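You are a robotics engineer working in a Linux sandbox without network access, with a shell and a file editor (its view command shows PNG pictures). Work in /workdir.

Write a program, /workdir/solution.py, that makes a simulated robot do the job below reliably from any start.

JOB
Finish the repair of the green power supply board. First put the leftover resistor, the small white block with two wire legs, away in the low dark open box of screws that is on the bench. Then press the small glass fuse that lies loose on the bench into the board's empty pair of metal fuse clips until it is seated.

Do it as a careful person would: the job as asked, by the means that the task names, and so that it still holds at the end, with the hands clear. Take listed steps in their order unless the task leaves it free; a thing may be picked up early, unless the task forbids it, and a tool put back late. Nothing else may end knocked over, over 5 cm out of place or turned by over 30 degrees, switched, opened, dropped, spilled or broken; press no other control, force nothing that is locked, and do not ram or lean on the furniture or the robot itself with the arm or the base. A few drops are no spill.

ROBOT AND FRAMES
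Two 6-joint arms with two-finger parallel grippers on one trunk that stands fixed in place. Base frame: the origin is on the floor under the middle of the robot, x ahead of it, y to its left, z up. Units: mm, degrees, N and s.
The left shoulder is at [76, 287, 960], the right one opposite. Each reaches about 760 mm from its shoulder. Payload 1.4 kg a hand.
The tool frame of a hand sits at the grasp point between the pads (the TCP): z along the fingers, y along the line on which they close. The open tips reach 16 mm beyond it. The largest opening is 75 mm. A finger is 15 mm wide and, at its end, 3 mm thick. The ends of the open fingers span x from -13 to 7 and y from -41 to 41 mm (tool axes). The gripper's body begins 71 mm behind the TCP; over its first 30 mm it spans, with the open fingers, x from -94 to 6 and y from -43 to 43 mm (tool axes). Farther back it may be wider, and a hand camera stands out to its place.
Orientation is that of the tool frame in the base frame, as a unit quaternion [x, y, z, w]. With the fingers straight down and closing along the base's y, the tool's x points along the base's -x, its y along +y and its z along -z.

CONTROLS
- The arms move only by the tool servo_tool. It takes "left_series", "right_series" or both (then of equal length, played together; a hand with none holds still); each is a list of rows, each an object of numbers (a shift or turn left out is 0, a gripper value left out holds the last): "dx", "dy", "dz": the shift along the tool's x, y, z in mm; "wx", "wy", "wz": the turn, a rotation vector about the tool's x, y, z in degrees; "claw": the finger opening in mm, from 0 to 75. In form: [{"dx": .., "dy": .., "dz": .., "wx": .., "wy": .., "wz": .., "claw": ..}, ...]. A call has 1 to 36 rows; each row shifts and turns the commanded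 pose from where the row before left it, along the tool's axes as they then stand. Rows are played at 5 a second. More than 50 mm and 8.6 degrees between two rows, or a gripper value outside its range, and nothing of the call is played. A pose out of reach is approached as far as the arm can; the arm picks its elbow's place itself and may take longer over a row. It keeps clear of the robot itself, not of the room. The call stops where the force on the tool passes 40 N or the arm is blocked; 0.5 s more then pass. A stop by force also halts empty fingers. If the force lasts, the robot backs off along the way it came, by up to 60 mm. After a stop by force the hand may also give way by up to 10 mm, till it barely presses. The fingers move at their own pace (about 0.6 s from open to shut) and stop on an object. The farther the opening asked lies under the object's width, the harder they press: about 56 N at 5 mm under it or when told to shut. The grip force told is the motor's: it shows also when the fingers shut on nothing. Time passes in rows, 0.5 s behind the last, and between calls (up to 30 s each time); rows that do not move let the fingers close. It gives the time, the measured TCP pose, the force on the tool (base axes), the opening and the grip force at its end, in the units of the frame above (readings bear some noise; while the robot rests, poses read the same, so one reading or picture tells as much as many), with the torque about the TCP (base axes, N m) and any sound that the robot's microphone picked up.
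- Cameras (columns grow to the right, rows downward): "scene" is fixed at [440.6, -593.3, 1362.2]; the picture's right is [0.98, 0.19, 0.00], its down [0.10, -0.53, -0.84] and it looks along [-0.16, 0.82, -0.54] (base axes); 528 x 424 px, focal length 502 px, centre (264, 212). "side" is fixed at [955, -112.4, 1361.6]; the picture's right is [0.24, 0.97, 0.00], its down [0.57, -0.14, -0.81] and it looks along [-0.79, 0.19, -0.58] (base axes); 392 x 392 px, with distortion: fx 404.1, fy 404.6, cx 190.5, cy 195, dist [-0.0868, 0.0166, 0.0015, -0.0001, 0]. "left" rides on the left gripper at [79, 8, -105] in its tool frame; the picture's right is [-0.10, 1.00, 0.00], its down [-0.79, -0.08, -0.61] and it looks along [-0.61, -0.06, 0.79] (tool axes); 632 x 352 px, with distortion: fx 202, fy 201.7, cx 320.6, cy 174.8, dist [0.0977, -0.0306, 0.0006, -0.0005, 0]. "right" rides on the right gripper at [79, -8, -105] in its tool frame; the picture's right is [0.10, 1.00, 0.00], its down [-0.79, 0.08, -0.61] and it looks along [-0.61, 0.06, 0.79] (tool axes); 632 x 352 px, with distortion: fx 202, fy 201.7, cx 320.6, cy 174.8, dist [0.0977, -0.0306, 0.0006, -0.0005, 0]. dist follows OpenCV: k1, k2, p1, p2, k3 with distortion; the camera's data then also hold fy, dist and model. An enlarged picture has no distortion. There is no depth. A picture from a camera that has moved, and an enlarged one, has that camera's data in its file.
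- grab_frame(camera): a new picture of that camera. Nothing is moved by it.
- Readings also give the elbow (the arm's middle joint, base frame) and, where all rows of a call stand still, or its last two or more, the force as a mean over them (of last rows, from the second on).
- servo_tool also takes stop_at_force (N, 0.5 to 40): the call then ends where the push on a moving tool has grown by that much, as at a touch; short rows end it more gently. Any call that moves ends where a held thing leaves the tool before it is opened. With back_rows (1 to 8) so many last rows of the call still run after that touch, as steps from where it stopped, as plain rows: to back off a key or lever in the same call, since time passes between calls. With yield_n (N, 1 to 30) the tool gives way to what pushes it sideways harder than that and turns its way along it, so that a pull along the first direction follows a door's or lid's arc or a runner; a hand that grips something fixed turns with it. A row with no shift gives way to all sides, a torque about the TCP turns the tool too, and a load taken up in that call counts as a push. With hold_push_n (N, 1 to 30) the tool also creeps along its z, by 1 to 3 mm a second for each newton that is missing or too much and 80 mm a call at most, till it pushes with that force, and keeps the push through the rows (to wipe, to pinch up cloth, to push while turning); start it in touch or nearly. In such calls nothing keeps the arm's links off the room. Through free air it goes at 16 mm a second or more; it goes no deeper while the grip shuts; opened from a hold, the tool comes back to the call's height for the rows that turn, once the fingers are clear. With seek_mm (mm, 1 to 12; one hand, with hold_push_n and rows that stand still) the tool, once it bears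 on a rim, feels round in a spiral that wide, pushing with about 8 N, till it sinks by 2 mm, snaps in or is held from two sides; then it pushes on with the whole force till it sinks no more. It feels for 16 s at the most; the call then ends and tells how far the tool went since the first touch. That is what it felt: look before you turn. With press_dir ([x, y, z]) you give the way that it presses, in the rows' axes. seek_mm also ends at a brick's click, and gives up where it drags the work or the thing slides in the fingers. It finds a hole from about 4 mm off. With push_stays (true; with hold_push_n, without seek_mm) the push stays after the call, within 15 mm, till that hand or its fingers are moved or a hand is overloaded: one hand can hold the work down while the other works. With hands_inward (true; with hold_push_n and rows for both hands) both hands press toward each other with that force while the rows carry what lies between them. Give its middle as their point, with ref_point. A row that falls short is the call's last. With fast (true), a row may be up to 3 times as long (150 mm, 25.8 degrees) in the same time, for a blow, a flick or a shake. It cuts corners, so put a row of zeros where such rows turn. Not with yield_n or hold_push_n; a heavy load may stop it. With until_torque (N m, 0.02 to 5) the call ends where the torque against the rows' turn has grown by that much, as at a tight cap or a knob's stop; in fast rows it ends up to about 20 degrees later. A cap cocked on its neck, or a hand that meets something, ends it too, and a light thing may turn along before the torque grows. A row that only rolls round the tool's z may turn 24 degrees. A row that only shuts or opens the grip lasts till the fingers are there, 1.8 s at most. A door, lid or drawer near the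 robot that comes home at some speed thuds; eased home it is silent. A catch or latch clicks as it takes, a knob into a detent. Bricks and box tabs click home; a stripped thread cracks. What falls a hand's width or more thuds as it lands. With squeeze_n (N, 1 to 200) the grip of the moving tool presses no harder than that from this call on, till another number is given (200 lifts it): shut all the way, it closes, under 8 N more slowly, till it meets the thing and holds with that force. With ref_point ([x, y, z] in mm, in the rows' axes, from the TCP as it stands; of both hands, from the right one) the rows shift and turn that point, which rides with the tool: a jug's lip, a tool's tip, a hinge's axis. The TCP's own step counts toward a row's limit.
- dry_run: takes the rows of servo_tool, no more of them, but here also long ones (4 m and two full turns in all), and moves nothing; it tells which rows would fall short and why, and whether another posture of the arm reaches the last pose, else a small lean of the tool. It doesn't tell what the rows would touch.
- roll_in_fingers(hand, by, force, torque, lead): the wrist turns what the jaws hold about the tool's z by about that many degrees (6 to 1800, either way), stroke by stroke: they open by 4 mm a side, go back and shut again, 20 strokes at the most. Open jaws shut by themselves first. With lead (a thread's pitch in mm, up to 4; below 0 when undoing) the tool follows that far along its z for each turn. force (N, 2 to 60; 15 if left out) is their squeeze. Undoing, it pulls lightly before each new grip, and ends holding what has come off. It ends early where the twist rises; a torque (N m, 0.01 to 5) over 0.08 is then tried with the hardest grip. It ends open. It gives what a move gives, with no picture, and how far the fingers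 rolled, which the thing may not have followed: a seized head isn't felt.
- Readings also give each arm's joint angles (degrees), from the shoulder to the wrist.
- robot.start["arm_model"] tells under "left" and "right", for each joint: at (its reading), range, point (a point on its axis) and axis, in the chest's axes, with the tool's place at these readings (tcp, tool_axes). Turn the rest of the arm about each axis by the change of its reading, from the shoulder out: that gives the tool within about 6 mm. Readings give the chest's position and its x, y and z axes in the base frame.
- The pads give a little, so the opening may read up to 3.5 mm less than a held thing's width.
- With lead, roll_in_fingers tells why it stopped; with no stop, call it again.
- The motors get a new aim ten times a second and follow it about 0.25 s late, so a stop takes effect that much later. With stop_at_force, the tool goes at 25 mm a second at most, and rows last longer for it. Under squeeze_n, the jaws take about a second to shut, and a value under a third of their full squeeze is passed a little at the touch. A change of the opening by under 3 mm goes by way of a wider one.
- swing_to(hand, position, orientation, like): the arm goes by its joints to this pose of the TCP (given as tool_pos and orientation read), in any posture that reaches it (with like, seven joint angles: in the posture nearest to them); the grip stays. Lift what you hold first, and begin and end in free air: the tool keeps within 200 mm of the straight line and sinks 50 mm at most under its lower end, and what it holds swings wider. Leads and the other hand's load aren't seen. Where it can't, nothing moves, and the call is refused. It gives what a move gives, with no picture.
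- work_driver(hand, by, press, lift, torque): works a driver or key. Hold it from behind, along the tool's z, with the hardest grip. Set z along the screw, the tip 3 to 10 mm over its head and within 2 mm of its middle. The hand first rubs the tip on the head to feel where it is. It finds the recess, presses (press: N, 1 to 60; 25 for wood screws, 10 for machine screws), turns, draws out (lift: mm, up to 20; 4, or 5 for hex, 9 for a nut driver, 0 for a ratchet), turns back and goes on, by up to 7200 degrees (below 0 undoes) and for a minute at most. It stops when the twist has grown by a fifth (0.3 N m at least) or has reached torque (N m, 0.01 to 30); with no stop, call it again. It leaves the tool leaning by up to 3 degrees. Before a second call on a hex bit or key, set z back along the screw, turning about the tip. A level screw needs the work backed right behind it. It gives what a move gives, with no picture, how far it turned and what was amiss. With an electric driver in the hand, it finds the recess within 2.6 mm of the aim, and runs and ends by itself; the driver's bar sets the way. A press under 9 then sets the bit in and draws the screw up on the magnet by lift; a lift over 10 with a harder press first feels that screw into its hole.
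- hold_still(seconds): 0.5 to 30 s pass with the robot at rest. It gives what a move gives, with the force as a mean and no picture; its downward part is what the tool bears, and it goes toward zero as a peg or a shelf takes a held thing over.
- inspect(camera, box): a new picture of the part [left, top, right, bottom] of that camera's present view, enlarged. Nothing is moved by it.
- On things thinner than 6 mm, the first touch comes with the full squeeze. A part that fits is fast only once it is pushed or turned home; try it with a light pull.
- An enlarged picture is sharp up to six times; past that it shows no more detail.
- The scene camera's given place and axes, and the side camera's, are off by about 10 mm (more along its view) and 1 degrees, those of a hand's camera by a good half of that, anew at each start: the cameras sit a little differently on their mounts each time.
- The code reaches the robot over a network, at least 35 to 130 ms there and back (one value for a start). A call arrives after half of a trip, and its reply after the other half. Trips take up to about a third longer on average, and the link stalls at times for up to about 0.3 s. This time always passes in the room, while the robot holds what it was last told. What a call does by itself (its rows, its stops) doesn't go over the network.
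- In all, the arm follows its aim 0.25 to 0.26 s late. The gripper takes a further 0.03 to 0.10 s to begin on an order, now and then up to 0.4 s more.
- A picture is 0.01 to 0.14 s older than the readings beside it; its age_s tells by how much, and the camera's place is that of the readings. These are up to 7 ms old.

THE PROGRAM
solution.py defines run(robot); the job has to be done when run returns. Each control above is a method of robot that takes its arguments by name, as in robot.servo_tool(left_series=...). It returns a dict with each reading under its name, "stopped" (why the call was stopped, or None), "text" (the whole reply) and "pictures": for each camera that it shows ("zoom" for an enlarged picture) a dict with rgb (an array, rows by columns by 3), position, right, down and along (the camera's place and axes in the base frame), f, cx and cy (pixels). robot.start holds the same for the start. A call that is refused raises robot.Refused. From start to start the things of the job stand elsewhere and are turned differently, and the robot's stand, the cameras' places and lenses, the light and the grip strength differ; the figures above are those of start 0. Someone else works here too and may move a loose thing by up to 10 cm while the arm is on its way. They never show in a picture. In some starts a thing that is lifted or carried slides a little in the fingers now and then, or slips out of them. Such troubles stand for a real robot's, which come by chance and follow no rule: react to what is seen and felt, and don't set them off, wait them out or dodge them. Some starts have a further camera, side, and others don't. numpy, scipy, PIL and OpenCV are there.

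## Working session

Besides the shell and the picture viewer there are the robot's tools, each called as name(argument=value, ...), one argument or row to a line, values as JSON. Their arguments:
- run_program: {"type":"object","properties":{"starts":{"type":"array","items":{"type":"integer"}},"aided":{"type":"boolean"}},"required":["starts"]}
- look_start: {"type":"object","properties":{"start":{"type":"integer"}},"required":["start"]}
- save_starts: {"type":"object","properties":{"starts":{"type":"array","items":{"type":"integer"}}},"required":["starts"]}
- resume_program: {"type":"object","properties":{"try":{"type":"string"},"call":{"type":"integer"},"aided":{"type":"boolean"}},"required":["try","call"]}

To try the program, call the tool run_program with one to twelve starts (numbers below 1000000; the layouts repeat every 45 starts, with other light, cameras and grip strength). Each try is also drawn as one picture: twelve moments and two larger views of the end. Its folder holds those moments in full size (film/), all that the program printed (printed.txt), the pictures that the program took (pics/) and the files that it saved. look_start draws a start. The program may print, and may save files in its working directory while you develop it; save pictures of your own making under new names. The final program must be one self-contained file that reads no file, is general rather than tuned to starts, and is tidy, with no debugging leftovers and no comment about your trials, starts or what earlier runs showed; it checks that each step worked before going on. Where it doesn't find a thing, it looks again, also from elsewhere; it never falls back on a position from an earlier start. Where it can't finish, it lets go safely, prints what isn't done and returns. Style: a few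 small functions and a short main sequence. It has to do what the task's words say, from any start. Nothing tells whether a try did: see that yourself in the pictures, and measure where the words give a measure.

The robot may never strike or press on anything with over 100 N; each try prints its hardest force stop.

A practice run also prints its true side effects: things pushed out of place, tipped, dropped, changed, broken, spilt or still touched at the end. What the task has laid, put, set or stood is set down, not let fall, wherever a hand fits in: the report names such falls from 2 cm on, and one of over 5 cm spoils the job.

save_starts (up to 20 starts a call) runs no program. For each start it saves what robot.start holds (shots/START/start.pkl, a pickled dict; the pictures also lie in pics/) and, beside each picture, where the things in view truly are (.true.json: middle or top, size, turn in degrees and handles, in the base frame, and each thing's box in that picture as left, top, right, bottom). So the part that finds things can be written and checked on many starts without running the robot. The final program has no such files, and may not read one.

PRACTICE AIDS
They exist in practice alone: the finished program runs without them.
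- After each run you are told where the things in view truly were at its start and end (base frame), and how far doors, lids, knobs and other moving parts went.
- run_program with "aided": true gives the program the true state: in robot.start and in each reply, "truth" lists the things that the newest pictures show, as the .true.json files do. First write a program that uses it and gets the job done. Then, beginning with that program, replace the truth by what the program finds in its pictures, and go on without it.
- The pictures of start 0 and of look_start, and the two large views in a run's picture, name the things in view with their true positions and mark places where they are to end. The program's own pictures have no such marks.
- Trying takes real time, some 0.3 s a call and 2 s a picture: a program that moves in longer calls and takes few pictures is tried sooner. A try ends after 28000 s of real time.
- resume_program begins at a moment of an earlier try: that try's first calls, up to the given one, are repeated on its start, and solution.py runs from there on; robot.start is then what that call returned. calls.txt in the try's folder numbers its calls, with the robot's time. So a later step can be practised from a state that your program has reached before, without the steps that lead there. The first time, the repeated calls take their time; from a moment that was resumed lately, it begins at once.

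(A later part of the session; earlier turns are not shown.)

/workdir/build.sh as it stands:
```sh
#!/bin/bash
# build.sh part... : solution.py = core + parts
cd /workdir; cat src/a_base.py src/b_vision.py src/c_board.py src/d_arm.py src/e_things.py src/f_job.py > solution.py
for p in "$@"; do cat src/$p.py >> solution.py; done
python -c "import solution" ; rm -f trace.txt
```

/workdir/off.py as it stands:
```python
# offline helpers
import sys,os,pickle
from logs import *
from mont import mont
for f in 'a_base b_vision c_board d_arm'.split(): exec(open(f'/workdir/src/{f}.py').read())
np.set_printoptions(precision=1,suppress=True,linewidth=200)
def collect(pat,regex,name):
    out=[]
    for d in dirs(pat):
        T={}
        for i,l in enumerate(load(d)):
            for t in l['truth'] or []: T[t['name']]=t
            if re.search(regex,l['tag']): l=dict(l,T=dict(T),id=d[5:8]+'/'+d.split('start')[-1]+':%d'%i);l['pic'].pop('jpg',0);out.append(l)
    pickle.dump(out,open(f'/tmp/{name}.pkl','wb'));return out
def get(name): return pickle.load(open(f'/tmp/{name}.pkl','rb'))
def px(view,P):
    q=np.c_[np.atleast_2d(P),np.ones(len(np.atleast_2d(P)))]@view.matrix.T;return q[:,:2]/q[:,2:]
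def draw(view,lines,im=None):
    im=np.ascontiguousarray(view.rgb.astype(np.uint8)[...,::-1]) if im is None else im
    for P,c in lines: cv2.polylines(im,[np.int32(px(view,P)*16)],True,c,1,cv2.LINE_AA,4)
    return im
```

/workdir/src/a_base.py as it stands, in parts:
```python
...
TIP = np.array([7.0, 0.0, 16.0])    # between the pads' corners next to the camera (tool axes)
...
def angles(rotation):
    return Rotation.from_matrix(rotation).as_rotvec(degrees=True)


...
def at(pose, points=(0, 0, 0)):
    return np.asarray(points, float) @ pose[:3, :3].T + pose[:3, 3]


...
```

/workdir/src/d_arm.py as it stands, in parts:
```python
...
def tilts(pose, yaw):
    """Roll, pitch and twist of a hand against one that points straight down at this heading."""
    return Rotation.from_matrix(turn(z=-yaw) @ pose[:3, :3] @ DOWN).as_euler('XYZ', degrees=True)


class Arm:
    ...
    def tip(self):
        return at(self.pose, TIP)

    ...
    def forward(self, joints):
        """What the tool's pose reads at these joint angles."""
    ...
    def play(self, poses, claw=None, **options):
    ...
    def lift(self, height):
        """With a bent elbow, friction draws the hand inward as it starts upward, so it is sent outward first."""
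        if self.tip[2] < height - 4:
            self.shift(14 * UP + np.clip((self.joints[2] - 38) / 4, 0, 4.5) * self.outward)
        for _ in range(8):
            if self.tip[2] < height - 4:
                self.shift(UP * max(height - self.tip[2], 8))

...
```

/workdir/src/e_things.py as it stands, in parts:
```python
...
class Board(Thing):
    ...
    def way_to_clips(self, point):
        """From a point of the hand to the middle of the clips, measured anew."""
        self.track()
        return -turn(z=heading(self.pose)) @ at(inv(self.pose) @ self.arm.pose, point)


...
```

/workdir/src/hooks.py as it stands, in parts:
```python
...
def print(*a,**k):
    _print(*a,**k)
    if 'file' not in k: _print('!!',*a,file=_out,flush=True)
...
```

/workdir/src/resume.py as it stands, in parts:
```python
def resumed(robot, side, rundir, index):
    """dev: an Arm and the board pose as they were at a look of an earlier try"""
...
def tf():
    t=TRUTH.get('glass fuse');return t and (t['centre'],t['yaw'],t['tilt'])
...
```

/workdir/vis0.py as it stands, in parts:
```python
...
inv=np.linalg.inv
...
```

```bash
cd /workdir; ls runs/037_start1; cat runs/037_start1/trace.txt | cut -c1-260 | head -80; cat sh.py
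```

```text
calls.txt
film
film.png
log.pkl
pics
printed.txt
solution.py
trace.txt
  look 0 track_r [613.1 -24.1 812.3] 2.2 [('istor', [585.0, 181.0, 787.0], 99.0, 0), ('crews', [579.0, 188.0, 806.0], -82.0, 0), ('board', [587.0, -22.0, 813.0], 55.0, 0), (' fuse', [633.0, -33.0, 819.0], -124.0, 2)]
   #0 BOARD 11 [630.5 -37.5 811.3] yaw 52.1 tip [-0.6  0.3  7.5] tilts [ -6.3 -42.4   0.4]
!! 0 [-0.6  0.3  7.5] [5.5 2.2 3.4] ([633.0, -33.0, 819.0], -124.0, 2) False [ 21.5  62.7  48.9  30.2  72.3 -25.8]
t165.9 r shift d [-1.8 -0.8 -4. ] got [ 0.3 -0.6 -0.4] tip [630.6 -38.4 818.5] F [10.3  3.4  3.6] w 0.0   
  look 1 track_r [613.1 -23.9 812.1] 2.2 [('istor', [585.0, 181.0, 787.0], 99.0, 0), ('crews', [579.0, 188.0, 806.0], -82.0, 0), ('board', [587.0, -22.0, 813.0], 55.0, 0), (' fuse', [633.0, -33.0, 819.0], -124.0, 2)]
   #1 BOARD 12 [630.3 -37.5 811.2] yaw 52.2 tip [0.1 0.2 7.3] tilts [ -6.8 -43.3   0.3]
!! 1 [0.1 0.2 7.3] [10.3  3.4  3.6] ([633.0, -33.0, 819.0], -124.0, 2) False [ 21.5  61.6  51.5  27.7  72.2 -25.8]
t166.9 r shift d [-1.8 -0.8 -4. ] got [ 0.1 -0.5 -1.7] tip [630.5 -37.8 816.9] F [4.9 2.1 4.5] w 0.0   
  look 2 track_r [612.9 -24.  812. ] 2.2 [('istor', [585.0, 181.0, 787.0], 99.0, 0), ('crews', [579.0, 188.0, 806.0], -82.0, 0), ('board', [587.0, -22.0, 813.0], 55.0, 0), (' fuse', [633.0, -32.0, 819.0], -124.0, 11)]
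   #2 BOARD 12 [630.3 -37.6 810.8] yaw 52.2 tip [0.5 0.3 6.4] tilts [ -6.9 -43.6   0.3]
!! 2 [0.5 0.3 6.4] [4.9 2.1 4.5] ([633.0, -32.0, 819.0], -124.0, 11) False [ 21.5  61.5  52.2  26.9  72.1 -25.8]
t167.9 r shift d [-1.8 -0.8 -4. ] got [ 0.7 -1.  -0.7] tip [631.4 -38.1 816.7] F [6.9 2.  4.5] w 0.0   
  look 3 track_r [612.9 -24.1 811.6] 2.2 [('istor', [585.0, 181.0, 787.0], 99.0, 0), ('crews', [579.0, 188.0, 806.0], -82.0, 0), ('board', [587.0, -22.0, 813.0], 55.0, 0), (' fuse', [634.0, -31.0, 819.0], -124.0, 11)]
   #3 BOARD 12 [630.5 -37.8 810.7] yaw 52.2 tip [ 1.1 -0.1  6.2] tilts [ -7.4 -44.2   0.2]
!! 3 [ 1.1 -0.1  6.2] [6.9 2.  4.5] ([634.0, -31.0, 819.0], -124.0, 11) False [ 21.5  60.9  53.9  25.1  72.1 -25.8]
t168.9 r shift d [-1.8 -0.8 -4. ] got [ 0.1 -0.7 -0.5] tip [631.7 -37.8 816.4] F [6.6 2.5 5.7] w 0.0   
  look 4 track_r [613.1 -24.3 811.4] 2.2 [('istor', [585.0, 181.0, 787.0], 99.0, 0), ('crews', [579.0, 188.0, 806.0], -82.0, 0), ('board', [587.0, -22.0, 813.0], 55.0, 0), (' fuse', [634.0, -31.0, 819.0], -124.0, 11)]
   #4 BOARD 11 [630.6 -37.8 810.5] yaw 52.3 tip [ 1.5 -0.2  6.3] tilts [ -7.9 -44.9   0.1]
!! 4 [ 1.5 -0.2  6.3] [6.6 2.5 5.7] ([634.0, -31.0, 819.0], -124.0, 11) False [ 21.5  60.2  55.6  23.3  72.  -25.8]
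t169.9 r shift d [-1.8 -0.8 -4. ] got [-0.3 -0.5 -0.5] tip [631.8 -37.3 816.3] F [4.4 1.9 4.7] w 0.0   
  look 5 track_r [613.2 -24.4 811.3] 2.2 [('istor', [585.0, 181.0, 787.0], 99.0, 0), ('crews', [579.0, 188.0, 806.0], -82.0, 0), ('board', [587.0, -22.0, 813.0], 55.0, 0), (' fuse', [634.0, -31.0, 819.0], -124.0, 12)]
   #5 BOARD 11 [630.7 -38.  810.5] yaw 52.3 tip [ 2.  -0.1  6.3] tilts [ -8.2 -45.4   0.1]
!! 5 [ 2.  -0.1  6.3] [4.4 1.9 4.7] ([634.0, -31.0, 819.0], -124.0, 12) False [ 21.5  59.7  56.9  21.9  72.  -25.8]
t170.9 r shift d [-1.8 -0.8 -4. ] got [-0.5 -0.6 -0.8] tip [632.  -37.1 816.1] F [5.1 2.5 5.3] w 0.0   
  look 6 track_r [613.4 -24.5 811.3] 2.2 [('istor', [585.0, 181.0, 787.0], 99.0, 0), ('crews', [579.0, 188.0, 806.0], -82.0, 0), ('board', [587.0, -22.0, 813.0], 55.0, 0), (' fuse', [635.0, -31.0, 819.0], -124.0, 12)]
   #6 BOARD 10 [630.5 -37.7 810.1] yaw 52.3 tip [ 2.  -0.2  6.3] tilts [ -8.6 -46.   -0. ]
!! 6 [ 2.  -0.2  6.3] [5.1 2.5 5.3] ([635.0, -31.0, 819.0], -124.0, 12) False [ 21.5  59.   58.6  20.1  71.9 -25.8]
t172.0 r shift d [-1.8 -0.8 -4. ] got [ 0.  -0.8 -0.6] tip [632.3 -37.  815.8] F [8.2 3.7 4.9] w 0.0   
  look 7 track_r [613.1 -24.2 810.9] 2.2 [('istor', [585.0, 181.0, 787.0], 99.0, 0), ('crews', [579.0, 188.0, 806.0], -82.0, 0), ('board', [587.0, -22.0, 813.0], 55.0, 0), (' fuse', [635.0, -30.0, 819.0], -124.0, 13)]
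   #7 BOARD 10 [630.5 -38.2 809.9] yaw 52.3 tip [ 2.5 -0.2  6.3] tilts [ -8.9 -46.7  -0.1]
!! 7 [ 2.5 -0.2  6.3] [8.2 3.7 4.9] ([635.0, -30.0, 819.0], -124.0, 13) False [ 21.4  58.6  60.   18.6  71.9 -25.8]
t173.0 r shift d [-1.8 -0.8 -4. ] got [-0.  -0.5 -0.8] tip [632.5 -36.8 815.5] F [3.2 2.  6.4] w 0.0   
  look 8 track_r [613.1 -24.7 810.7] 2.2 [('istor', [585.0, 181.0, 787.0], 99.0, 0), ('crews', [579.0, 188.0, 806.0], -82.0, 0), ('board', [587.0, -22.0, 813.0], 55.0, 0), (' fuse', [635.0, -30.0, 819.0], -123.0, 13)]
   #8 BOARD 10 [630.6 -38.2 809.5] yaw 52.3 tip [ 2.8 -0.1  6.3] tilts [ -9.3 -47.2  -0.1]
!! 8 [ 2.8 -0.1  6.3] [3.2 2.  6.4] ([635.0, -30.0, 819.0], -123.0, 13) False [ 21.4  58.1  61.3  17.1  71.8 -25.8]
t174.0 r shift d [-1.8 -0.8 -4. ] got [-0.3 -0.4 -0.8] tip [632.4 -36.5 815.1] F [4.9 2.  6.5] w 0.0   
  look 9 track_r [613.2 -24.8 810.4] 2.2 [('istor', [585.0, 181.0, 787.0], 99.0, 0), ('crews', [579.0, 188.0, 806.0], -82.0, 0), ('board', [587.0, -22.0, 813.0], 55.0, 0), (' fuse', [635.0, -30.0, 819.0], -123.0, 13)]
   #9 BOARD 10 [630.6 -38.  809.3] yaw 52.3 tip [ 3.  -0.1  6.3] tilts [ -9.7 -47.9  -0.1]
!! 9 [ 3.  -0.1  6.3] [4.9 2.  6.5] ([635.0, -30.0, 819.0], -123.0, 13) False [ 21.4  57.6  62.9  15.3  71.7 -25.9]
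t175.0 r shift d [-1.8 -0.8 -4. ] got [-0.3 -0.6 -0.8] tip [632.7 -36.4 814.9] F [2.7 1.2 7.6] w 0.0   
t175.7 r lift.shift d [ 4.1  1.9 14. ] got [-1.5 -0.4  0.7] tip [630.7 -36.9 815.4] F [-6.4 -1.9  4.4] w 0.0   
t176.7 r lift.shift d [ 0.   0.  29.5] got [-11.   -5.1   4.6] tip [618.5 -42.6 819.5] F [-7.2 -1.9  0.1] w 0.0   
t177.6 r lift.shift d [ 0.   0.  25.4] got [-7.6 -3.6  8.3] tip [610.1 -46.5 827.5] F [-5.4 -1.1 -2.7] w 0.0   
t178.4 r lift.shift d [ 0.   0.  17.4] got [ 0.1  0.1 12.6] tip [610.1 -46.5 840.1] F [-0.9 -0.2 -2.8] w 0.0   
t179.2 r lift.shift d [0. 0. 8.] got [-0.7 -0.1  5.7] tip [609.4 -46.6 845.8] F [-0.3 -0.1 -3.7] w 0.0   
# sh.py run:idx run:idx ... [cols] [scale]: pictures with fitted axes
exec(open('off.py').read())
A=sys.argv[1:];sc=float(A.pop());cols=int(A.pop());ims=[];C={}
for a in A:
    r,I=a.split(':');d='runs/%s_start%s'%tuple(r.split('/'));L=C.setdefault(d,None) or load(d);C[d]=L
    for i in map(int,I.split(',')):
        l=L[i];v=View(l['pic'],l['camera']);ln=[]
        for f in l['fits'][-1:]:
            h={'BOX':(51.5,28),'RESISTOR':(27,4.5),'BOARD':(9.5,3)}.get(f[0],(10,2.6))
            ln.append((at(f[3],[(a*h[0],b*h[1],0) for a,b in((1,1),(1,-1),(-1,-1),(-1,1))]),(0,0,255)))
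        im=draw(v,ln);cv2.putText(im,'%s:%d %s'%(r,i,' '.join('%.2f'%f[4] for f in l['fits'][-1:])),(5,25),0,.8,(0,255,255),2);ims.append(cv2.resize(im,None,fx=sc,fy=sc,interpolation=cv2.INTER_AREA))
while len(ims)%cols: ims.append(ims[0]*0)
cv2.imwrite('v/a.png',np.vstack([np.hstack(ims[k:k+cols]) for k in range(0,len(ims),cols)]))
```

View /workdir/runs/037_start1/film.png

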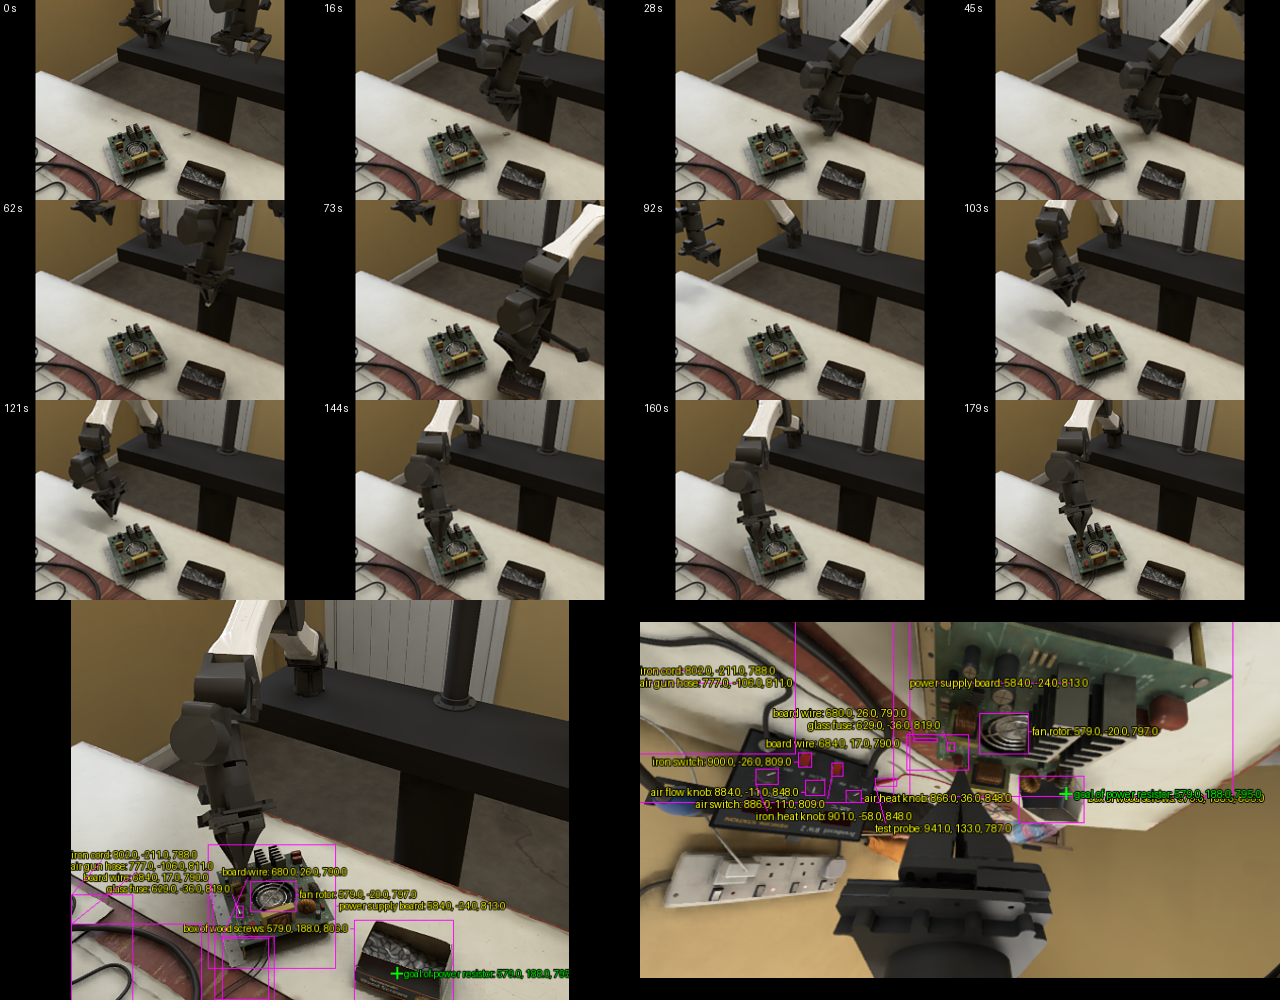

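```bash
cd /workdir
for d in runs/035_* runs/036_*; do echo $d; grep -B2 -A2 "press_home.stroke" $d/trace.txt | grep -v "^--" | awk '/BOARD/{sub(/.*tip/,"   tip");print;next} /look/{next} {sub(/ r press_home.stroke/,""); gsub(/tip \[[^]]*\]/,""); print}' | cut -c1-150 | paste - - - | sed 's/\t/ | /g; s/  */ /g' | cut -c1-220; done
```

```text
runs/035_start1
runs/035_start2
runs/035_start23
runs/035_start25
runs/035_start28
runs/035_start3
runs/035_start34
runs/035_start4
runs/036_start1
 tip [-2.5 0.4 8.8] tilts [ -4.9 -40. 0.4] | t164.0 r seat_fuse.press_home.stroke d [ -7.7 -3.4 -21.8] got [ 0.2 -0.1 -2.7] F [10.7 3.9 3.6] w 0.0 | tip [-0.9 0.2 7.3] tilts [ -6.3 -42.3 0.3]
 tip [-1.1 -0.9 12.9] tilts [ -5.6 -41.4 0.4] | t177.5 r seat_fuse.press_home.stroke d [-12. -5.1 -33.9] got [ 2.8 -1.2 -11.9] F [-0.6 -0.9 6.2] w 0.0 | tip [ 1.2 -4.9 3.3] tilts [ -8.6 -45. -0.3]
 tip [-0.8 0.2 8.9] tilts [ -5.8 -41.2 0.4] | t191.6 r seat_fuse.press_home.stroke d [-14.9 -7.2 -37.9] got [ 2.1 1.8 -3.6] F [7. 2. 6.1] w 0.0 | tip [ 4.6 -1. 7.4] tilts [ -8.9 -46.3 0. ]
runs/036_start13
 tip [ 2.4 1.3 11.7] tilts [ -0.9 -21.9 -0. ] | t174.6 r seat_fuse.press_home.stroke d [ -8.5 -4.8 -24.7] got [-0.5 -0.5 -5.6] F [ 2.8 0.4 12. ] w 0.0 heard: snap | tip [2.1 0.3 7.5] tilts [ -2.5 -23.1 -0.2]
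runs/036_start14
 tip [-3.3 -1. 11.5] tilts [ 1.5 -24. 0.3] | t189.4 r seat_fuse.press_home.stroke d [ -7.2 -4. -24.5] got [-0.7 0.1 -4.9] F [ 0.6 0.9 11.9] w 0.0 heard: snap | tip [-3. -0.5 7.3] tilts [ 2.7 -25.4 0.5]
runs/036_start15
 tip [-2.5 -1. 12.3] tilts [ -1.6 -22.5 -0.1] | t163.3 r seat_fuse.press_home.stroke d [ -7.4 -4.5 -25.3] got [-0.6 0.4 -5.4] F [4.6 4.3 6.6] w 0.0 heard: snap | tip [-2. -0.3 7.5] tilts [ 0.1 -24.1 -0.1]
runs/036_start16
 tip [ 2.1 -0.3 12.5] tilts [ -1. -22.3 -0.3] | t162.3 r seat_fuse.press_home.stroke d [ -6.8 -6. -25.5] got [ 0.3 -0.6 -6.1] F [2.1 2.6 9.4] w 0.0 | tip [1.2 0.2 6.8] tilts [ -2.6 -24. -0.5]
 tip [ 2.2 0. 12.5] tilts [ -0.9 -22.2 -0.2] | t178.5 r seat_fuse.press_home.stroke d [ -9.8 -8.1 -33.5] got [-1.1 -0.4 -6.4] F [2.2 1.8 9.5] w 0.0 | tip [1.6 0.3 6.6] tilts [ -3.2 -24.8 -0.5]
 tip [ 2.4 1. 12.5] tilts [ -1.1 -22.3 -0.3] | t193.6 r seat_fuse.press_home.stroke d [-13.2 -10.2 -41.5] got [-1.6 -1.3 -8. ] F [ 1.6 0.8 14.4] w 0.0 | tip [2.1 1. 6.5] tilts [ -4.2 -26. -0.6]
runs/036_start17
 tip [ 1.7 -0.3 12.9] tilts [ -0. -22. -0.2] | t186.8 r seat_fuse.press_home.stroke d [ -7.5 -5.9 -25.9] got [ 0.4 -1.6 -7. ] F [ 0.3 -0.5 4.2] w 0.9 heard: snap | tip [ 1.6 -0. 7.6] tilts [ 0.7 -24.6 -0.2]
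runs/036_start18
 tip [ 1.6 -0.8 12.3] tilts [ -0.5 -23.6 -0.1] | t177.1 r seat_fuse.press_home.stroke d [ -7.9 -5.8 -25.3] got [-3. -0.6 -6.1] F [1.3 1.5 9.3] w 0.0 heard: snap | tip [2.6 0.7 7.3] tilts [ 1.2 -25.3 -0.1]
runs/036_start19
 tip [-2.5 -0.6 10.5] tilts [ -0.4 -22.3 -0.1] | t166.4 r seat_fuse.press_home.stroke d [ -8.2 -3.2 -23.5] got [-0.3 -0.2 -4.2] F [4.8 1.9 5.9] w 0.6 heard: snap | tip [-1.6 -0.1 7.5] tilts [ 1. -24.5 -0.1]
runs/036_start20
 tip [ 2.8 -0.1 10.4] tilts [ -0.9 -22.7 -0.4] | t165.4 r seat_fuse.press_home.stroke d [ -6.4 -6.2 -23.4] got [-1.1 -0.2 -3.7] F [4.7 6.2 4.9] w 0.8 heard: snap | tip [ 2.8 -0.1 7.6] tilts [ 1.1 -24.8 -0.2]
runs/036_start21
runs/036_start22
 tip [ 3.1 -0.1 10.2] tilts [ 0.2 -23.6 -0.5] | t176.6 r seat_fuse.press_home.stroke d [ -7.4 -4.5 -23.2] got [ 0.9 0.6 -3.9] F [ 1.4 1.7 10.1] w 0.0 heard: snap | tip [1.6 0.2 7.3] tilts [ -0.1 -26. -0.3]
runs/036_start24
 tip [ 2.4 0.3 11.2] tilts [ -0.1 -22.9 -0.3] | t189.6 r seat_fuse.press_home.stroke d [ -7.2 -5.4 -24.2] got [ 0.1 -0.2 -4.4] F [3. 3.4 6.8] w 0.0 heard: snap | tip [2. 0.2 7.9] tilts [ 1. -25.1 -0.3]
```

```bash
cd /workdir; sed -n 222,240p runs/036_start1/calls.txt | cut -c1-200; grep -n "press_home" runs/036_start1/trace.txt | head -30 | cut -c1-200
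```

```text
222 156.9 s inspect
223 158.7 s servo_tool
224 158.7 s inspect
225 159.7 s servo_tool
226 159.8 s inspect
227 160.8 s servo_tool
228 160.8 s inspect
229 161.8 s servo_tool
230 161.8 s inspect
231 162.8 s servo_tool
232 162.8 s inspect
233 164.0 s servo_tool
234 164.1 s inspect
235 165.0 s servo_tool
236 166.0 s servo_tool
237 166.7 s servo_tool
238 166.8 s inspect
239 167.1 s inspect
240 167.1 s inspect
349:  look 100 seat_fuse.press_home_r [631.  -37.  811.5] 6 [('istor', [585.0, 181.0, 787.0], 99.0, 0), ('crews', [579.0, 188.0, 806.0], -82.0, 0), ('board', [587.0, -22.0, 813.0], 55.0, 0), (' fuse',
350:t158.7 r seat_fuse.press_home.grip d [0. 0. 0.] got [-0.7 -1.  -3.1] tip [633.5 -38.  839.6] F [-2.3 -1.1 -0.5] w 0.0   
351:  look 101 press_home.lower.track_r [613.7 -23.5 812.2] 2.2 [('istor', [585.0, 181.0, 787.0], 99.0, 0), ('crews', [579.0, 188.0, 806.0], -82.0, 0), ('board', [587.0, -22.0, 813.0], 55.0, 0), (' fu
353:t159.7 r press_home.lower.shift d [-2.1 -0.8 -3.7] got [ -4.   -2.4 -10.9] tip [629.3 -39.8 828.7] F [ 7.8  2.8 -0.2] w 0.0   
354:  look 102 press_home.lower.track_r [612.9 -23.2 812.6] 2.2 [('istor', [585.0, 181.0, 787.0], 99.0, 0), ('crews', [579.0, 188.0, 806.0], -82.0, 0), ('board', [587.0, -22.0, 813.0], 55.0, 0), (' fu
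356:t160.8 r press_home.lower.shift d [ 0.4  0.1 -3. ] got [ 0.  -0.5 -0.2] tip [629.6 -39.6 828.5] F [2.6 1.7 0.1] w 0.0   
357:  look 103 press_home.lower.track_r [613.4 -23.9 813.1] 2.2 [('istor', [585.0, 181.0, 787.0], 99.0, 0), ('crews', [579.0, 188.0, 806.0], -82.0, 0), ('board', [587.0, -22.0, 813.0], 55.0, 0), (' fu
359:t161.8 r press_home.lower.shift d [ 0.1 -0.  -3. ] got [ 1.2 -0.5  0.5] tip [631.2 -39.2 829.1] F [3.5 0.9 0.6] w 0.0   
360:  look 104 press_home.lower.track_r [613.3 -23.7 812.9] 2.2 [('istor', [585.0, 181.0, 787.0], 99.0, 0), ('crews', [579.0, 188.0, 806.0], -82.0, 0), ('board', [587.0, -22.0, 813.0], 55.0, 0), (' fu
362:t162.8 r press_home.lower.shift d [-0.8 -0.3 -3. ] got [-2.3 -1.5 -8.1] tip [629.1 -40.  821.2] F [13.4  4.4 -0.5] w 0.0   
363:  look 105 press_home.lower.track_r [613.3 -23.8 812.8] 2.2 [('istor', [585.0, 181.0, 787.0], 99.0, 0), ('crews', [579.0, 188.0, 806.0], -82.0, 0), ('board', [587.0, -22.0, 813.0], 55.0, 0), (' fu
365:t164.0 r seat_fuse.press_home.stroke d [ -7.7  -3.4 -21.8] got [ 0.2 -0.1 -2.7] tip [630.2 -39.1 818.9] F [10.7  3.9  3.6] w 0.0   
366:  look 106 seat_fuse.press_home.track_r [613.6 -23.9 813.2] 2.2 [('istor', [585.0, 181.0, 787.0], 99.0, 0), ('crews', [579.0, 188.0, 806.0], -82.0, 0), ('board', [587.0, -22.0, 813.0], 55.0, 0), (
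368:t165.0 r press_home.lift.shift d [ 2.5  1.1 14. ] got [-4.4 -2.2  2.5] tip [625.1 -40.7 821.3] F [-8.5 -4.3 -1.3] w 0.0   
369:t166.0 r press_home.lift.shift d [ 0.   0.  27.7] got [-1.2 -0.3 17.7] tip [623.7 -41.1 838.9] F [-4.  -1.9 -1.7] w 0.0   
370:t166.7 r press_home.lift.shift d [ 0.  0. 10.] got [ 1.6  0.9 13.1] tip [625.4 -40.1 852. ] F [-10.3  -3.7  -2.8] w 0.0   
371:  look 107 seat_fuse.press_home.track_r [613.1 -24.1 812.3] 2.2 [('istor', [585.0, 181.0, 787.0], 99.0, 0), ('crews', [579.0, 188.0, 806.0], -82.0, 0), ('board', [587.0, -22.0, 813.0], 55.0, 0), (
373:  look 108 seat_fuse.press_home_r [630.  -36.7 811.8] 6 [('istor', [585.0, 181.0, 787.0], 99.0, 0), ('crews', [579.0, 188.0, 806.0], -82.0, 0), ('board', [587.0, -22.0, 813.0], 55.0, 0), (' fuse',
374:  look 109 press_home.lower.track_r [612.7 -23.2 812.5] 2.2 [('istor', [585.0, 181.0, 787.0], 99.0, 0), ('crews', [579.0, 188.0, 806.0], -82.0, 0), ('board', [587.0, -22.0, 813.0], 55.0, 0), (' fu
376:t168.1 r press_home.lower.shift d [ 2.6  0.4 -6.9] got [3.  0.3 3.2] tip [628.9 -39.3 856. ] F [-8.7 -3.6 -0.4] w 0.0   
377:  look 110 press_home.lower.track_r [612.8 -23.4 812.9] 2.2 [('istor', [585.0, 181.0, 787.0], 99.0, 0), ('crews', [579.0, 188.0, 806.0], -82.0, 0), ('board', [587.0, -22.0, 813.0], 55.0, 0), (' fu
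379:t169.2 r press_home.lower.shift d [ 0.6 -0.3 -7.9] got [ 0.7 -0.3 -6.1] tip [629.8 -39.1 850.4] F [-12.8  -4.9  -0.1] w 0.0   
380:  look 111 press_home.lower.track_r [612.6 -23.6 812.6] 2.2 [('istor', [585.0, 181.0, 787.0], 99.0, 0), ('crews', [579.0, 188.0, 806.0], -82.0, 0), ('board', [587.0, -22.0, 813.0], 55.0, 0), (' fu
382:t170.2 r press_home.lower.shift d [-0.  -0.3 -6.5] got [ 0.8 -0.7 -4.5] tip [630.6 -39.3 845. ] F [4.4 1.8 0.6] w 0.0   
383:  look 112 press_home.lower.track_r [612.5 -23.6 811.3] 2.2 [('istor', [585.0, 181.0, 787.0], 99.0, 0), ('crews', [579.0, 188.0, 806.0], -82.0, 0), ('board', [587.0, -22.0, 813.0], 55.0, 0), (' fu
385:t171.2 r press_home.lower.shift d [-0.3 -0.3 -5.2] got [-0.7 -1.  -6.3] tip [630.1 -39.7 838.9] F [4.8 1.9 2.2] w 0.0   
386:  look 113 press_home.lower.track_r [613.1 -23.6 812.3] 2.2 [('istor', [585.0, 181.0, 787.0], 99.0, 0), ('crews', [579.0, 188.0, 806.0], -82.0, 0), ('board', [587.0, -22.0, 813.0], 55.0, 0), (' fu
388:t172.3 r press_home.lower.shift d [ 0.  -0.2 -3.6] got [-0.5 -0.9 -3.6] tip [629.5 -39.6 835.6] F [ 0.3 -0.4  1.5] w 0.0   
389:  look 114 press_home.lower.track_r [613.  -23.6 812.6] 2.2 [('istor', [585.0, 181.0, 787.0], 99.0, 0), ('crews', [579.0, 188.0, 806.0], -82.0, 0), ('board', [587.0, -22.0, 813.0], 55.0, 0), (' fu
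391:t173.3 r press_home.lower.shift d [ 0.2 -0.  -3. ] got [-0.5 -1.6 -2.3] tip [629.4 -40.4 833.4] F [ 0.4 -0.2  1.2] w 0.0   
```

```bash
cd /workdir; cat > src/x8.py <<'E'

def bend(A,force,K=np.array([80,80,80,10,10,10.])):
    here=A.forward(A.joints)
    lev=np.array([(at(A.forward(A.joints+s),TIP)-at(here,TIP))[2] for s in np.eye(6)])*.0573   # m/rad
    dq=-np.degrees(force*lev/K)
    return dq,A.told@inv(here)@A.forward(A.joints+dq)
def torques(A):
    here=A.forward(A.joints);w=np.r_[A.F,A.reply['right_torque']];out=[]
    for s in np.eye(6):
        p=A.forward(A.joints+.1*s);out.append(np.r_[(at(p)-at(here))*.573,angles(p[:3,:3]@here[:3,:3].T)*10]@w)
    return np.array(out)
def _run(robot):
    A,B=resumed(robot,'right','036_start1',105);q0=A.joints.copy();cum=np.zeros(6)
    for k in range(9):
        m=B.way_to_clips(TIP);rel=inv(B.pose)@A.pose
        print(k,at(rel,TIP),tilts(rel,0),A.F,tf(),A.snapped,'dq',A.joints-q0,'cmd',cum,'tau',np.round(torques(A)*10,1))
        if A.snapped: break
        dq,p=bend(A,1.5);cum+=dq
        A.play([p])
    A.lift(A.tip[2]+30)
E
./build.sh hooks resume x8
```

```text
(no output)
```

resume_program(
  try="036_start1",
  call=232,
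  aided=true,
)

```text
start 1: the program ran to its end; ended at 181 s after 28 calls; force stops 0; side effects: none; picture: runs/038_start1/film.png
truly, at the start (base frame, mm): power resistor middle [424.0, 61.0, 784.0], turned 142.0 degrees; box of wood screws middle [579.0, 188.0, 806.0], turned -82.0 degrees; power supply board middle [587.0, -22.0, 813.0], turned 55.0 degrees; glass fuse middle [490.0, -180.0, 783.0], turned -90.0 degrees; fan rotor middle [582.0, -18.0, 797.0], turned to -0.0 degrees (shut 0.0, open 360.0)
truly, at the end (base frame, mm): power resistor middle [585.0, 181.0, 787.0], turned 99.0 degrees; box of wood screws middle [579.0, 188.0, 806.0], turned -82.0 degrees; power supply board middle [565.0, -32.0, 813.0], turned 41.0 degrees; glass fuse middle [605.0, -55.0, 819.0], turned -139.0 degrees; fan rotor middle [561.0, -28.0, 797.0], turned to 0.3 degrees (shut 0.0, open 360.0); board wire middle [676.0, -9.0, 791.0]; board wire middle [673.0, 1.0, 791.0]; air gun hose middle [777.0, -106.0, 811.0]; iron cord middle [802.0, -211.0, 788.0]; air heat knob middle [866.0, 36.0, 848.0], turned to 0.0 degrees (shut 0.0, open 270.0); air flow knob middle [884.0, -11.0, 848.0], turned to 135.0 degrees (shut 0.0, open 270.0); air switch middle [886.0, 11.0, 809.0], turned to -12.0 degrees (shut -12.0, open 12.0); iron heat knob middle [901.0, -58.0, 848.0], turned to 0.0 degrees (shut 0.0, open 270.0); iron switch middle [900.0, -26.0, 809.0], turned to -12.0 degrees (shut -12.0, open 12.0); right bench drawer middle [581.0, -375.0, 666.0], slid to 0.0 (shut 0.0, open 300.0); test probe middle [941.0, 133.0, 787.0], turned 11.0 degrees
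truly, parts that move: fan rotor turns from 0 (shut) to 360 (open) degrees: -0 at the start, -0 to 0.3 on the way, 0.3 at the end; left bench drawer slides from 0 (shut) to 300 (open) mm: 0 at the start, 0 to 0 on the way, 0 at the end; air heat knob turns from 0 (shut) to 270 (open) degrees: 0 at the start, 0 to 0 on the way, 0 at the end; air flow knob turns from 0 (shut) to 270 (open) degrees: 135 at the start, 135 to 135 on the way, 135 at the end; iron heat knob turns from 0 (shut) to 270 (open) degrees: 0 at the start, 0 to 0 on the way, 0 at the end; right bench drawer slides from 0 (shut) to 300 (open) mm: 0 at the start, 0 to 0 on the way, 0 at the end; air switch turns from -12 (shut) to 12 (open) degrees: -12 at the start, -12 to -12 on the way, -12 at the end; iron switch turns from -12 (shut) to 12 (open) degrees: -12 at the start, -12 to -12 on the way, -12 at the end
0 [-2.7  0.5  8. ] [ -4.9 -39.9   0.5] [6.2 2.8 0.5] ([631.0, -35.0, 819.0], -124.0, 1) False dq [0. 0. 0. 0. 0. 0.] cmd [0. 0. 0. 0. 0. 0.] tau [ -0.5 -10.5 -16.6 -14.4   0.8  -0.8]
1 [-5.4  2.3  8.1] [ -4.4 -39.3   0.6] [-11.1  -4.4   0. ] ([631.0, -35.0, 819.0], -125.0, 0) False dq [ 0.  -0.1 -0.1  0.9  0.  -0.1] cmd [0.  0.6 0.4 0.9 0.2 0. ] tau [ 3.2 13.2 26.  24.5 -2.1  2.8]
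2 [-6.2  2.5  7.9] [ -4.5 -39.4   0.5] [3.5 0.2 1.1] ([631.0, -35.0, 819.0], -125.0, 0) False dq [ 0.1 -0.5  0.8  0.5  0.2  0. ] cmd [0.  1.3 0.8 1.8 0.5 0. ] tau [ -7.3 -11.2 -12.1  -8.9   1.5  -1.5]
3 [-6.1  2.5  7.8] [ -4.5 -39.3   0.4] [4.4 2.6 5.8] ([631.0, -35.0, 819.0], -125.0, 0) False dq [ 0.1 -0.4  0.6  0.7  0.3  0. ] cmd [0.  1.9 1.2 2.7 0.7 0. ] tau [  3.7 -41.2 -32.7 -17.4  -2.1  -1.4]
4 [-6.2  2.5  7.9] [ -4.3 -39.2   0.6] [7.  3.  6.1] ([631.0, -35.0, 819.0], -125.0, 0) False dq [ 0.   0.  -0.1  1.3  0.2 -0.1] cmd [0.  2.6 1.5 3.6 0.9 0. ] tau [ -0.9 -46.6 -40.  -23.7  -0.2  -2.3]
5 [-6.1  2.5  7.8] [ -4.4 -39.3   0.5] [5.  2.  7.4] ([631.0, -35.0, 819.0], -125.0, 1) False dq [ 0.  -0.3  0.7  0.8  0.3 -0.1] cmd [0.  3.2 1.9 4.5 1.1 0. ] tau [ -1.6 -51.4 -39.4 -20.   -0.7  -1.5]
6 [-6.2  2.5  7.9] [ -4.6 -39.4   0.4] [8.8 3.6 8.3] ([631.0, -35.0, 819.0], -125.0, 1) False dq [ 0.  -0.6  1.3  0.3  0.3  0.1] cmd [0.  3.9 2.3 5.4 1.3 0.1] tau [ -1.9 -61.3 -51.7 -29.3  -1.2  -2.1]
7 [-6.2  2.5  7.8] [ -4.6 -39.4   0.3] [-2.2 -0.1  9.7] ([631.0, -35.0, 819.0], -125.0, 1) False dq [ 0.  -0.6  1.5  0.2  0.4  0. ] cmd [0.  4.5 2.7 6.3 1.6 0.1] tau [  4.6 -56.4 -30.8  -6.8  -3.6   0.4]
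8 [-6.3  2.5  7.9] [ -4.7 -39.7   0.3] [ 6.2  3.3 11.8] ([631.0, -35.0, 819.0], -125.0, 1) False dq [-0.1 -1.1  2.6 -0.6  0.3  0. ] cmd [0.  5.1 3.1 7.2 1.8 0.1] tau [  2.3 -79.4 -58.8 -27.8  -2.6  -1.3]
```

```bash
cd /workdir; sed -i "s/'036_start1',105/'036_start1',106/; s/    A.lift(A.tip\[2\]+30)/    A.play([bend(A,-1.5*k)[1]]);print(A.F,A.tip);A.lift(A.tip[2]+30)/" src/x8.py; ./build.sh hooks resume x8
```

```text
(no output)
```

resume_program(
  try="036_start1",
  call=234,
  aided=true,
)

```text
start 1: the program ran to its end; ended at 174 s after 17 calls; force stops 0; side effects: none; picture: runs/039_start1/film.png
truly, at the start (base frame, mm): power resistor middle [424.0, 61.0, 784.0], turned 142.0 degrees; box of wood screws middle [579.0, 188.0, 806.0], turned -82.0 degrees; power supply board middle [587.0, -22.0, 813.0], turned 55.0 degrees; glass fuse middle [490.0, -180.0, 783.0], turned -90.0 degrees; fan rotor middle [582.0, -18.0, 797.0], turned to -0.0 degrees (shut 0.0, open 360.0)
truly, at the end (base frame, mm): box of wood screws middle [579.0, 188.0, 806.0], turned -82.0 degrees; power supply board middle [587.0, -22.0, 813.0], turned 55.0 degrees; glass fuse middle [633.0, -32.0, 819.0], turned -124.0 degrees; fan rotor middle [582.0, -18.0, 797.0], turned to -0.0 degrees (shut 0.0, open 360.0); board wire middle [684.0, 21.0, 790.0]; board wire middle [680.0, 29.0, 790.0]; air gun hose middle [777.0, -106.0, 811.0]; air heat knob middle [866.0, 36.0, 848.0], turned to 0.0 degrees (shut 0.0, open 270.0); iron cord middle [802.0, -211.0, 788.0]; air flow knob middle [884.0, -11.0, 848.0], turned to 135.0 degrees (shut 0.0, open 270.0); air switch middle [886.0, 11.0, 809.0], turned to -12.0 degrees (shut -12.0, open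 12.0); iron switch middle [900.0, -26.0, 809.0], turned to -12.0 degrees (shut -12.0, open 12.0); iron heat knob middle [901.0, -58.0, 848.0], turned to 0.0 degrees (shut 0.0, open 270.0); test probe middle [941.0, 133.0, 787.0], turned 11.0 degrees; hot air gun middle [1000.0, -87.0, 896.0], turned 21.0 degrees; alcohol spray bottle trigger middle [949.0, -200.0, 960.0], turned to -0.0 degrees (shut 0.0, open 20.0)
truly, parts that move: fan rotor turns from 0 (shut) to 360 (open) degrees: -0 at the start, -0 to -0 on the way, -0 at the end; air heat knob turns from 0 (shut) to 270 (open) degrees: 0 at the start, 0 to 0 on the way, 0 at the end; air flow knob turns from 0 (shut) to 270 (open) degrees: 135 at the start, 135 to 135 on the way, 135 at the end; air switch turns from -12 (shut) to 12 (open) degrees: -12 at the start, -12 to -12 on the way, -12 at the end; iron switch turns from -12 (shut) to 12 (open) degrees: -12 at the start, -12 to -12 on the way, -12 at the end; iron heat knob turns from 0 (shut) to 270 (open) degrees: 0 at the start, 0 to 0 on the way, 0 at the end; right bench drawer slides from 0 (shut) to 300 (open) mm: 0 at the start, 0 to 0 on the way, 0 at the end; alcohol spray bottle trigger turns from 0 (shut) to 20 (open) degrees: -0 at the start, -0 to -0 on the way, -0 at the end
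0 [-1.3  0.   7.7] [ -6.1 -42.2   0.5] [6.5 2.4 3.8] ([633.0, -33.0, 819.0], -124.0, 2) False dq [0. 0. 0. 0. 0. 0.] cmd [0. 0. 0. 0. 0. 0.] tau [ -3.6 -30.7 -30.1 -18.3   1.5  -1.6]
1 [-0.3  0.3  7.3] [ -6.5 -42.7   0.3] [7.1 2.9 4.1] ([633.0, -33.0, 819.0], -124.0, 2) False dq [ 0.1 -0.3  0.9 -0.8  0.1  0. ] cmd [0.  0.6 0.4 1.  0.2 0. ] tau [ -2.2 -34.  -33.8 -20.7   0.8  -1.8]
2 [-0.2  0.5  7.3] [ -6.5 -42.8   0.3] [-1.6 -0.4  4.1] ([633.0, -33.0, 819.0], -124.0, 4) False dq [ 0.1 -0.4  1.2 -1.   0.1  0. ] cmd [0.  1.3 0.8 2.1 0.4 0. ] tau [  2.3 -23.4 -11.8  -2.2  -1.8  -0.4]
3 [-0.2  0.5  7.2] [ -6.4 -42.8   0.4] [5.6 2.  5.4] ([633.0, -33.0, 819.0], -124.0, 4) False dq [ 0.  -0.4  1.3 -1.  -0.1 -0.1] cmd [0.  1.9 1.2 3.1 0.7 0.1] tau [ -3.2 -40.2 -34.8 -19.1   0.4  -1.8]
4 [0.  0.6 7. ] [ -6.5 -43.    0.4] [-9.1 -3.1  7.2] ([633.0, -33.0, 819.0], -124.0, 4) False dq [ 0.1 -0.6  1.9 -1.5  0.1  0. ] cmd [0.  2.6 1.6 4.1 0.9 0.1] tau [  6.8 -32.5  -3.8  10.2  -5.1   1.2]
5 [-0.1  0.8  7. ] [ -6.5 -43.1   0.4] [5.4 3.1 8.6] ([633.0, -33.0, 819.0], -124.0, 5) False dq [ 0.  -0.6  1.9 -1.5  0.  -0.1] cmd [0.  3.2 2.  5.2 1.1 0.1] tau [  2.8 -60.  -47.6 -23.7  -1.4  -1.2]
6 [-0.2  0.8  6.9] [ -6.5 -43.1   0.4] [ 4.9  2.  10. ] ([632.0, -33.0, 819.0], -124.0, 4) False dq [ 0.  -0.6  2.1 -1.5  0.1 -0.1] cmd [0.  3.9 2.4 6.2 1.3 0.1] tau [ -1.6 -67.3 -50.5 -23.4  -1.   -1.6]
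7 [-0.2  0.9  6.9] [ -6.8 -43.4   0.3] [ 6.1  2.9 11.8] ([632.0, -32.0, 819.0], -124.0, 5) False dq [ 0.  -1.1  3.3 -2.4  0.1  0. ] cmd [0.  4.5 2.8 7.2 1.5 0.2] tau [  0.4 -80.1 -61.2 -28.9  -1.8  -2. ]
Traceback (most recent call last):
  File "solution.py", line 821, in run
    try: _run(robot)
         ~~~~^^^^^^^
  File "solution.py", line 859, in _run
    A.play([p])
    ~~~~~~^^^^^
  File "solution.py", line 796, in play
    try: _play(self,poses,claw,**o)
         ~~~~~^^^^^^^^^^^^^^^^^^^^^
  File "solution.py", line 423, in play
    raise Trouble(reply['stopped'])
<run_path>.Trouble: stopped in row 1 (right hand): the arm was blocked (hand on something outside); the commanded pose is now the measured one
```

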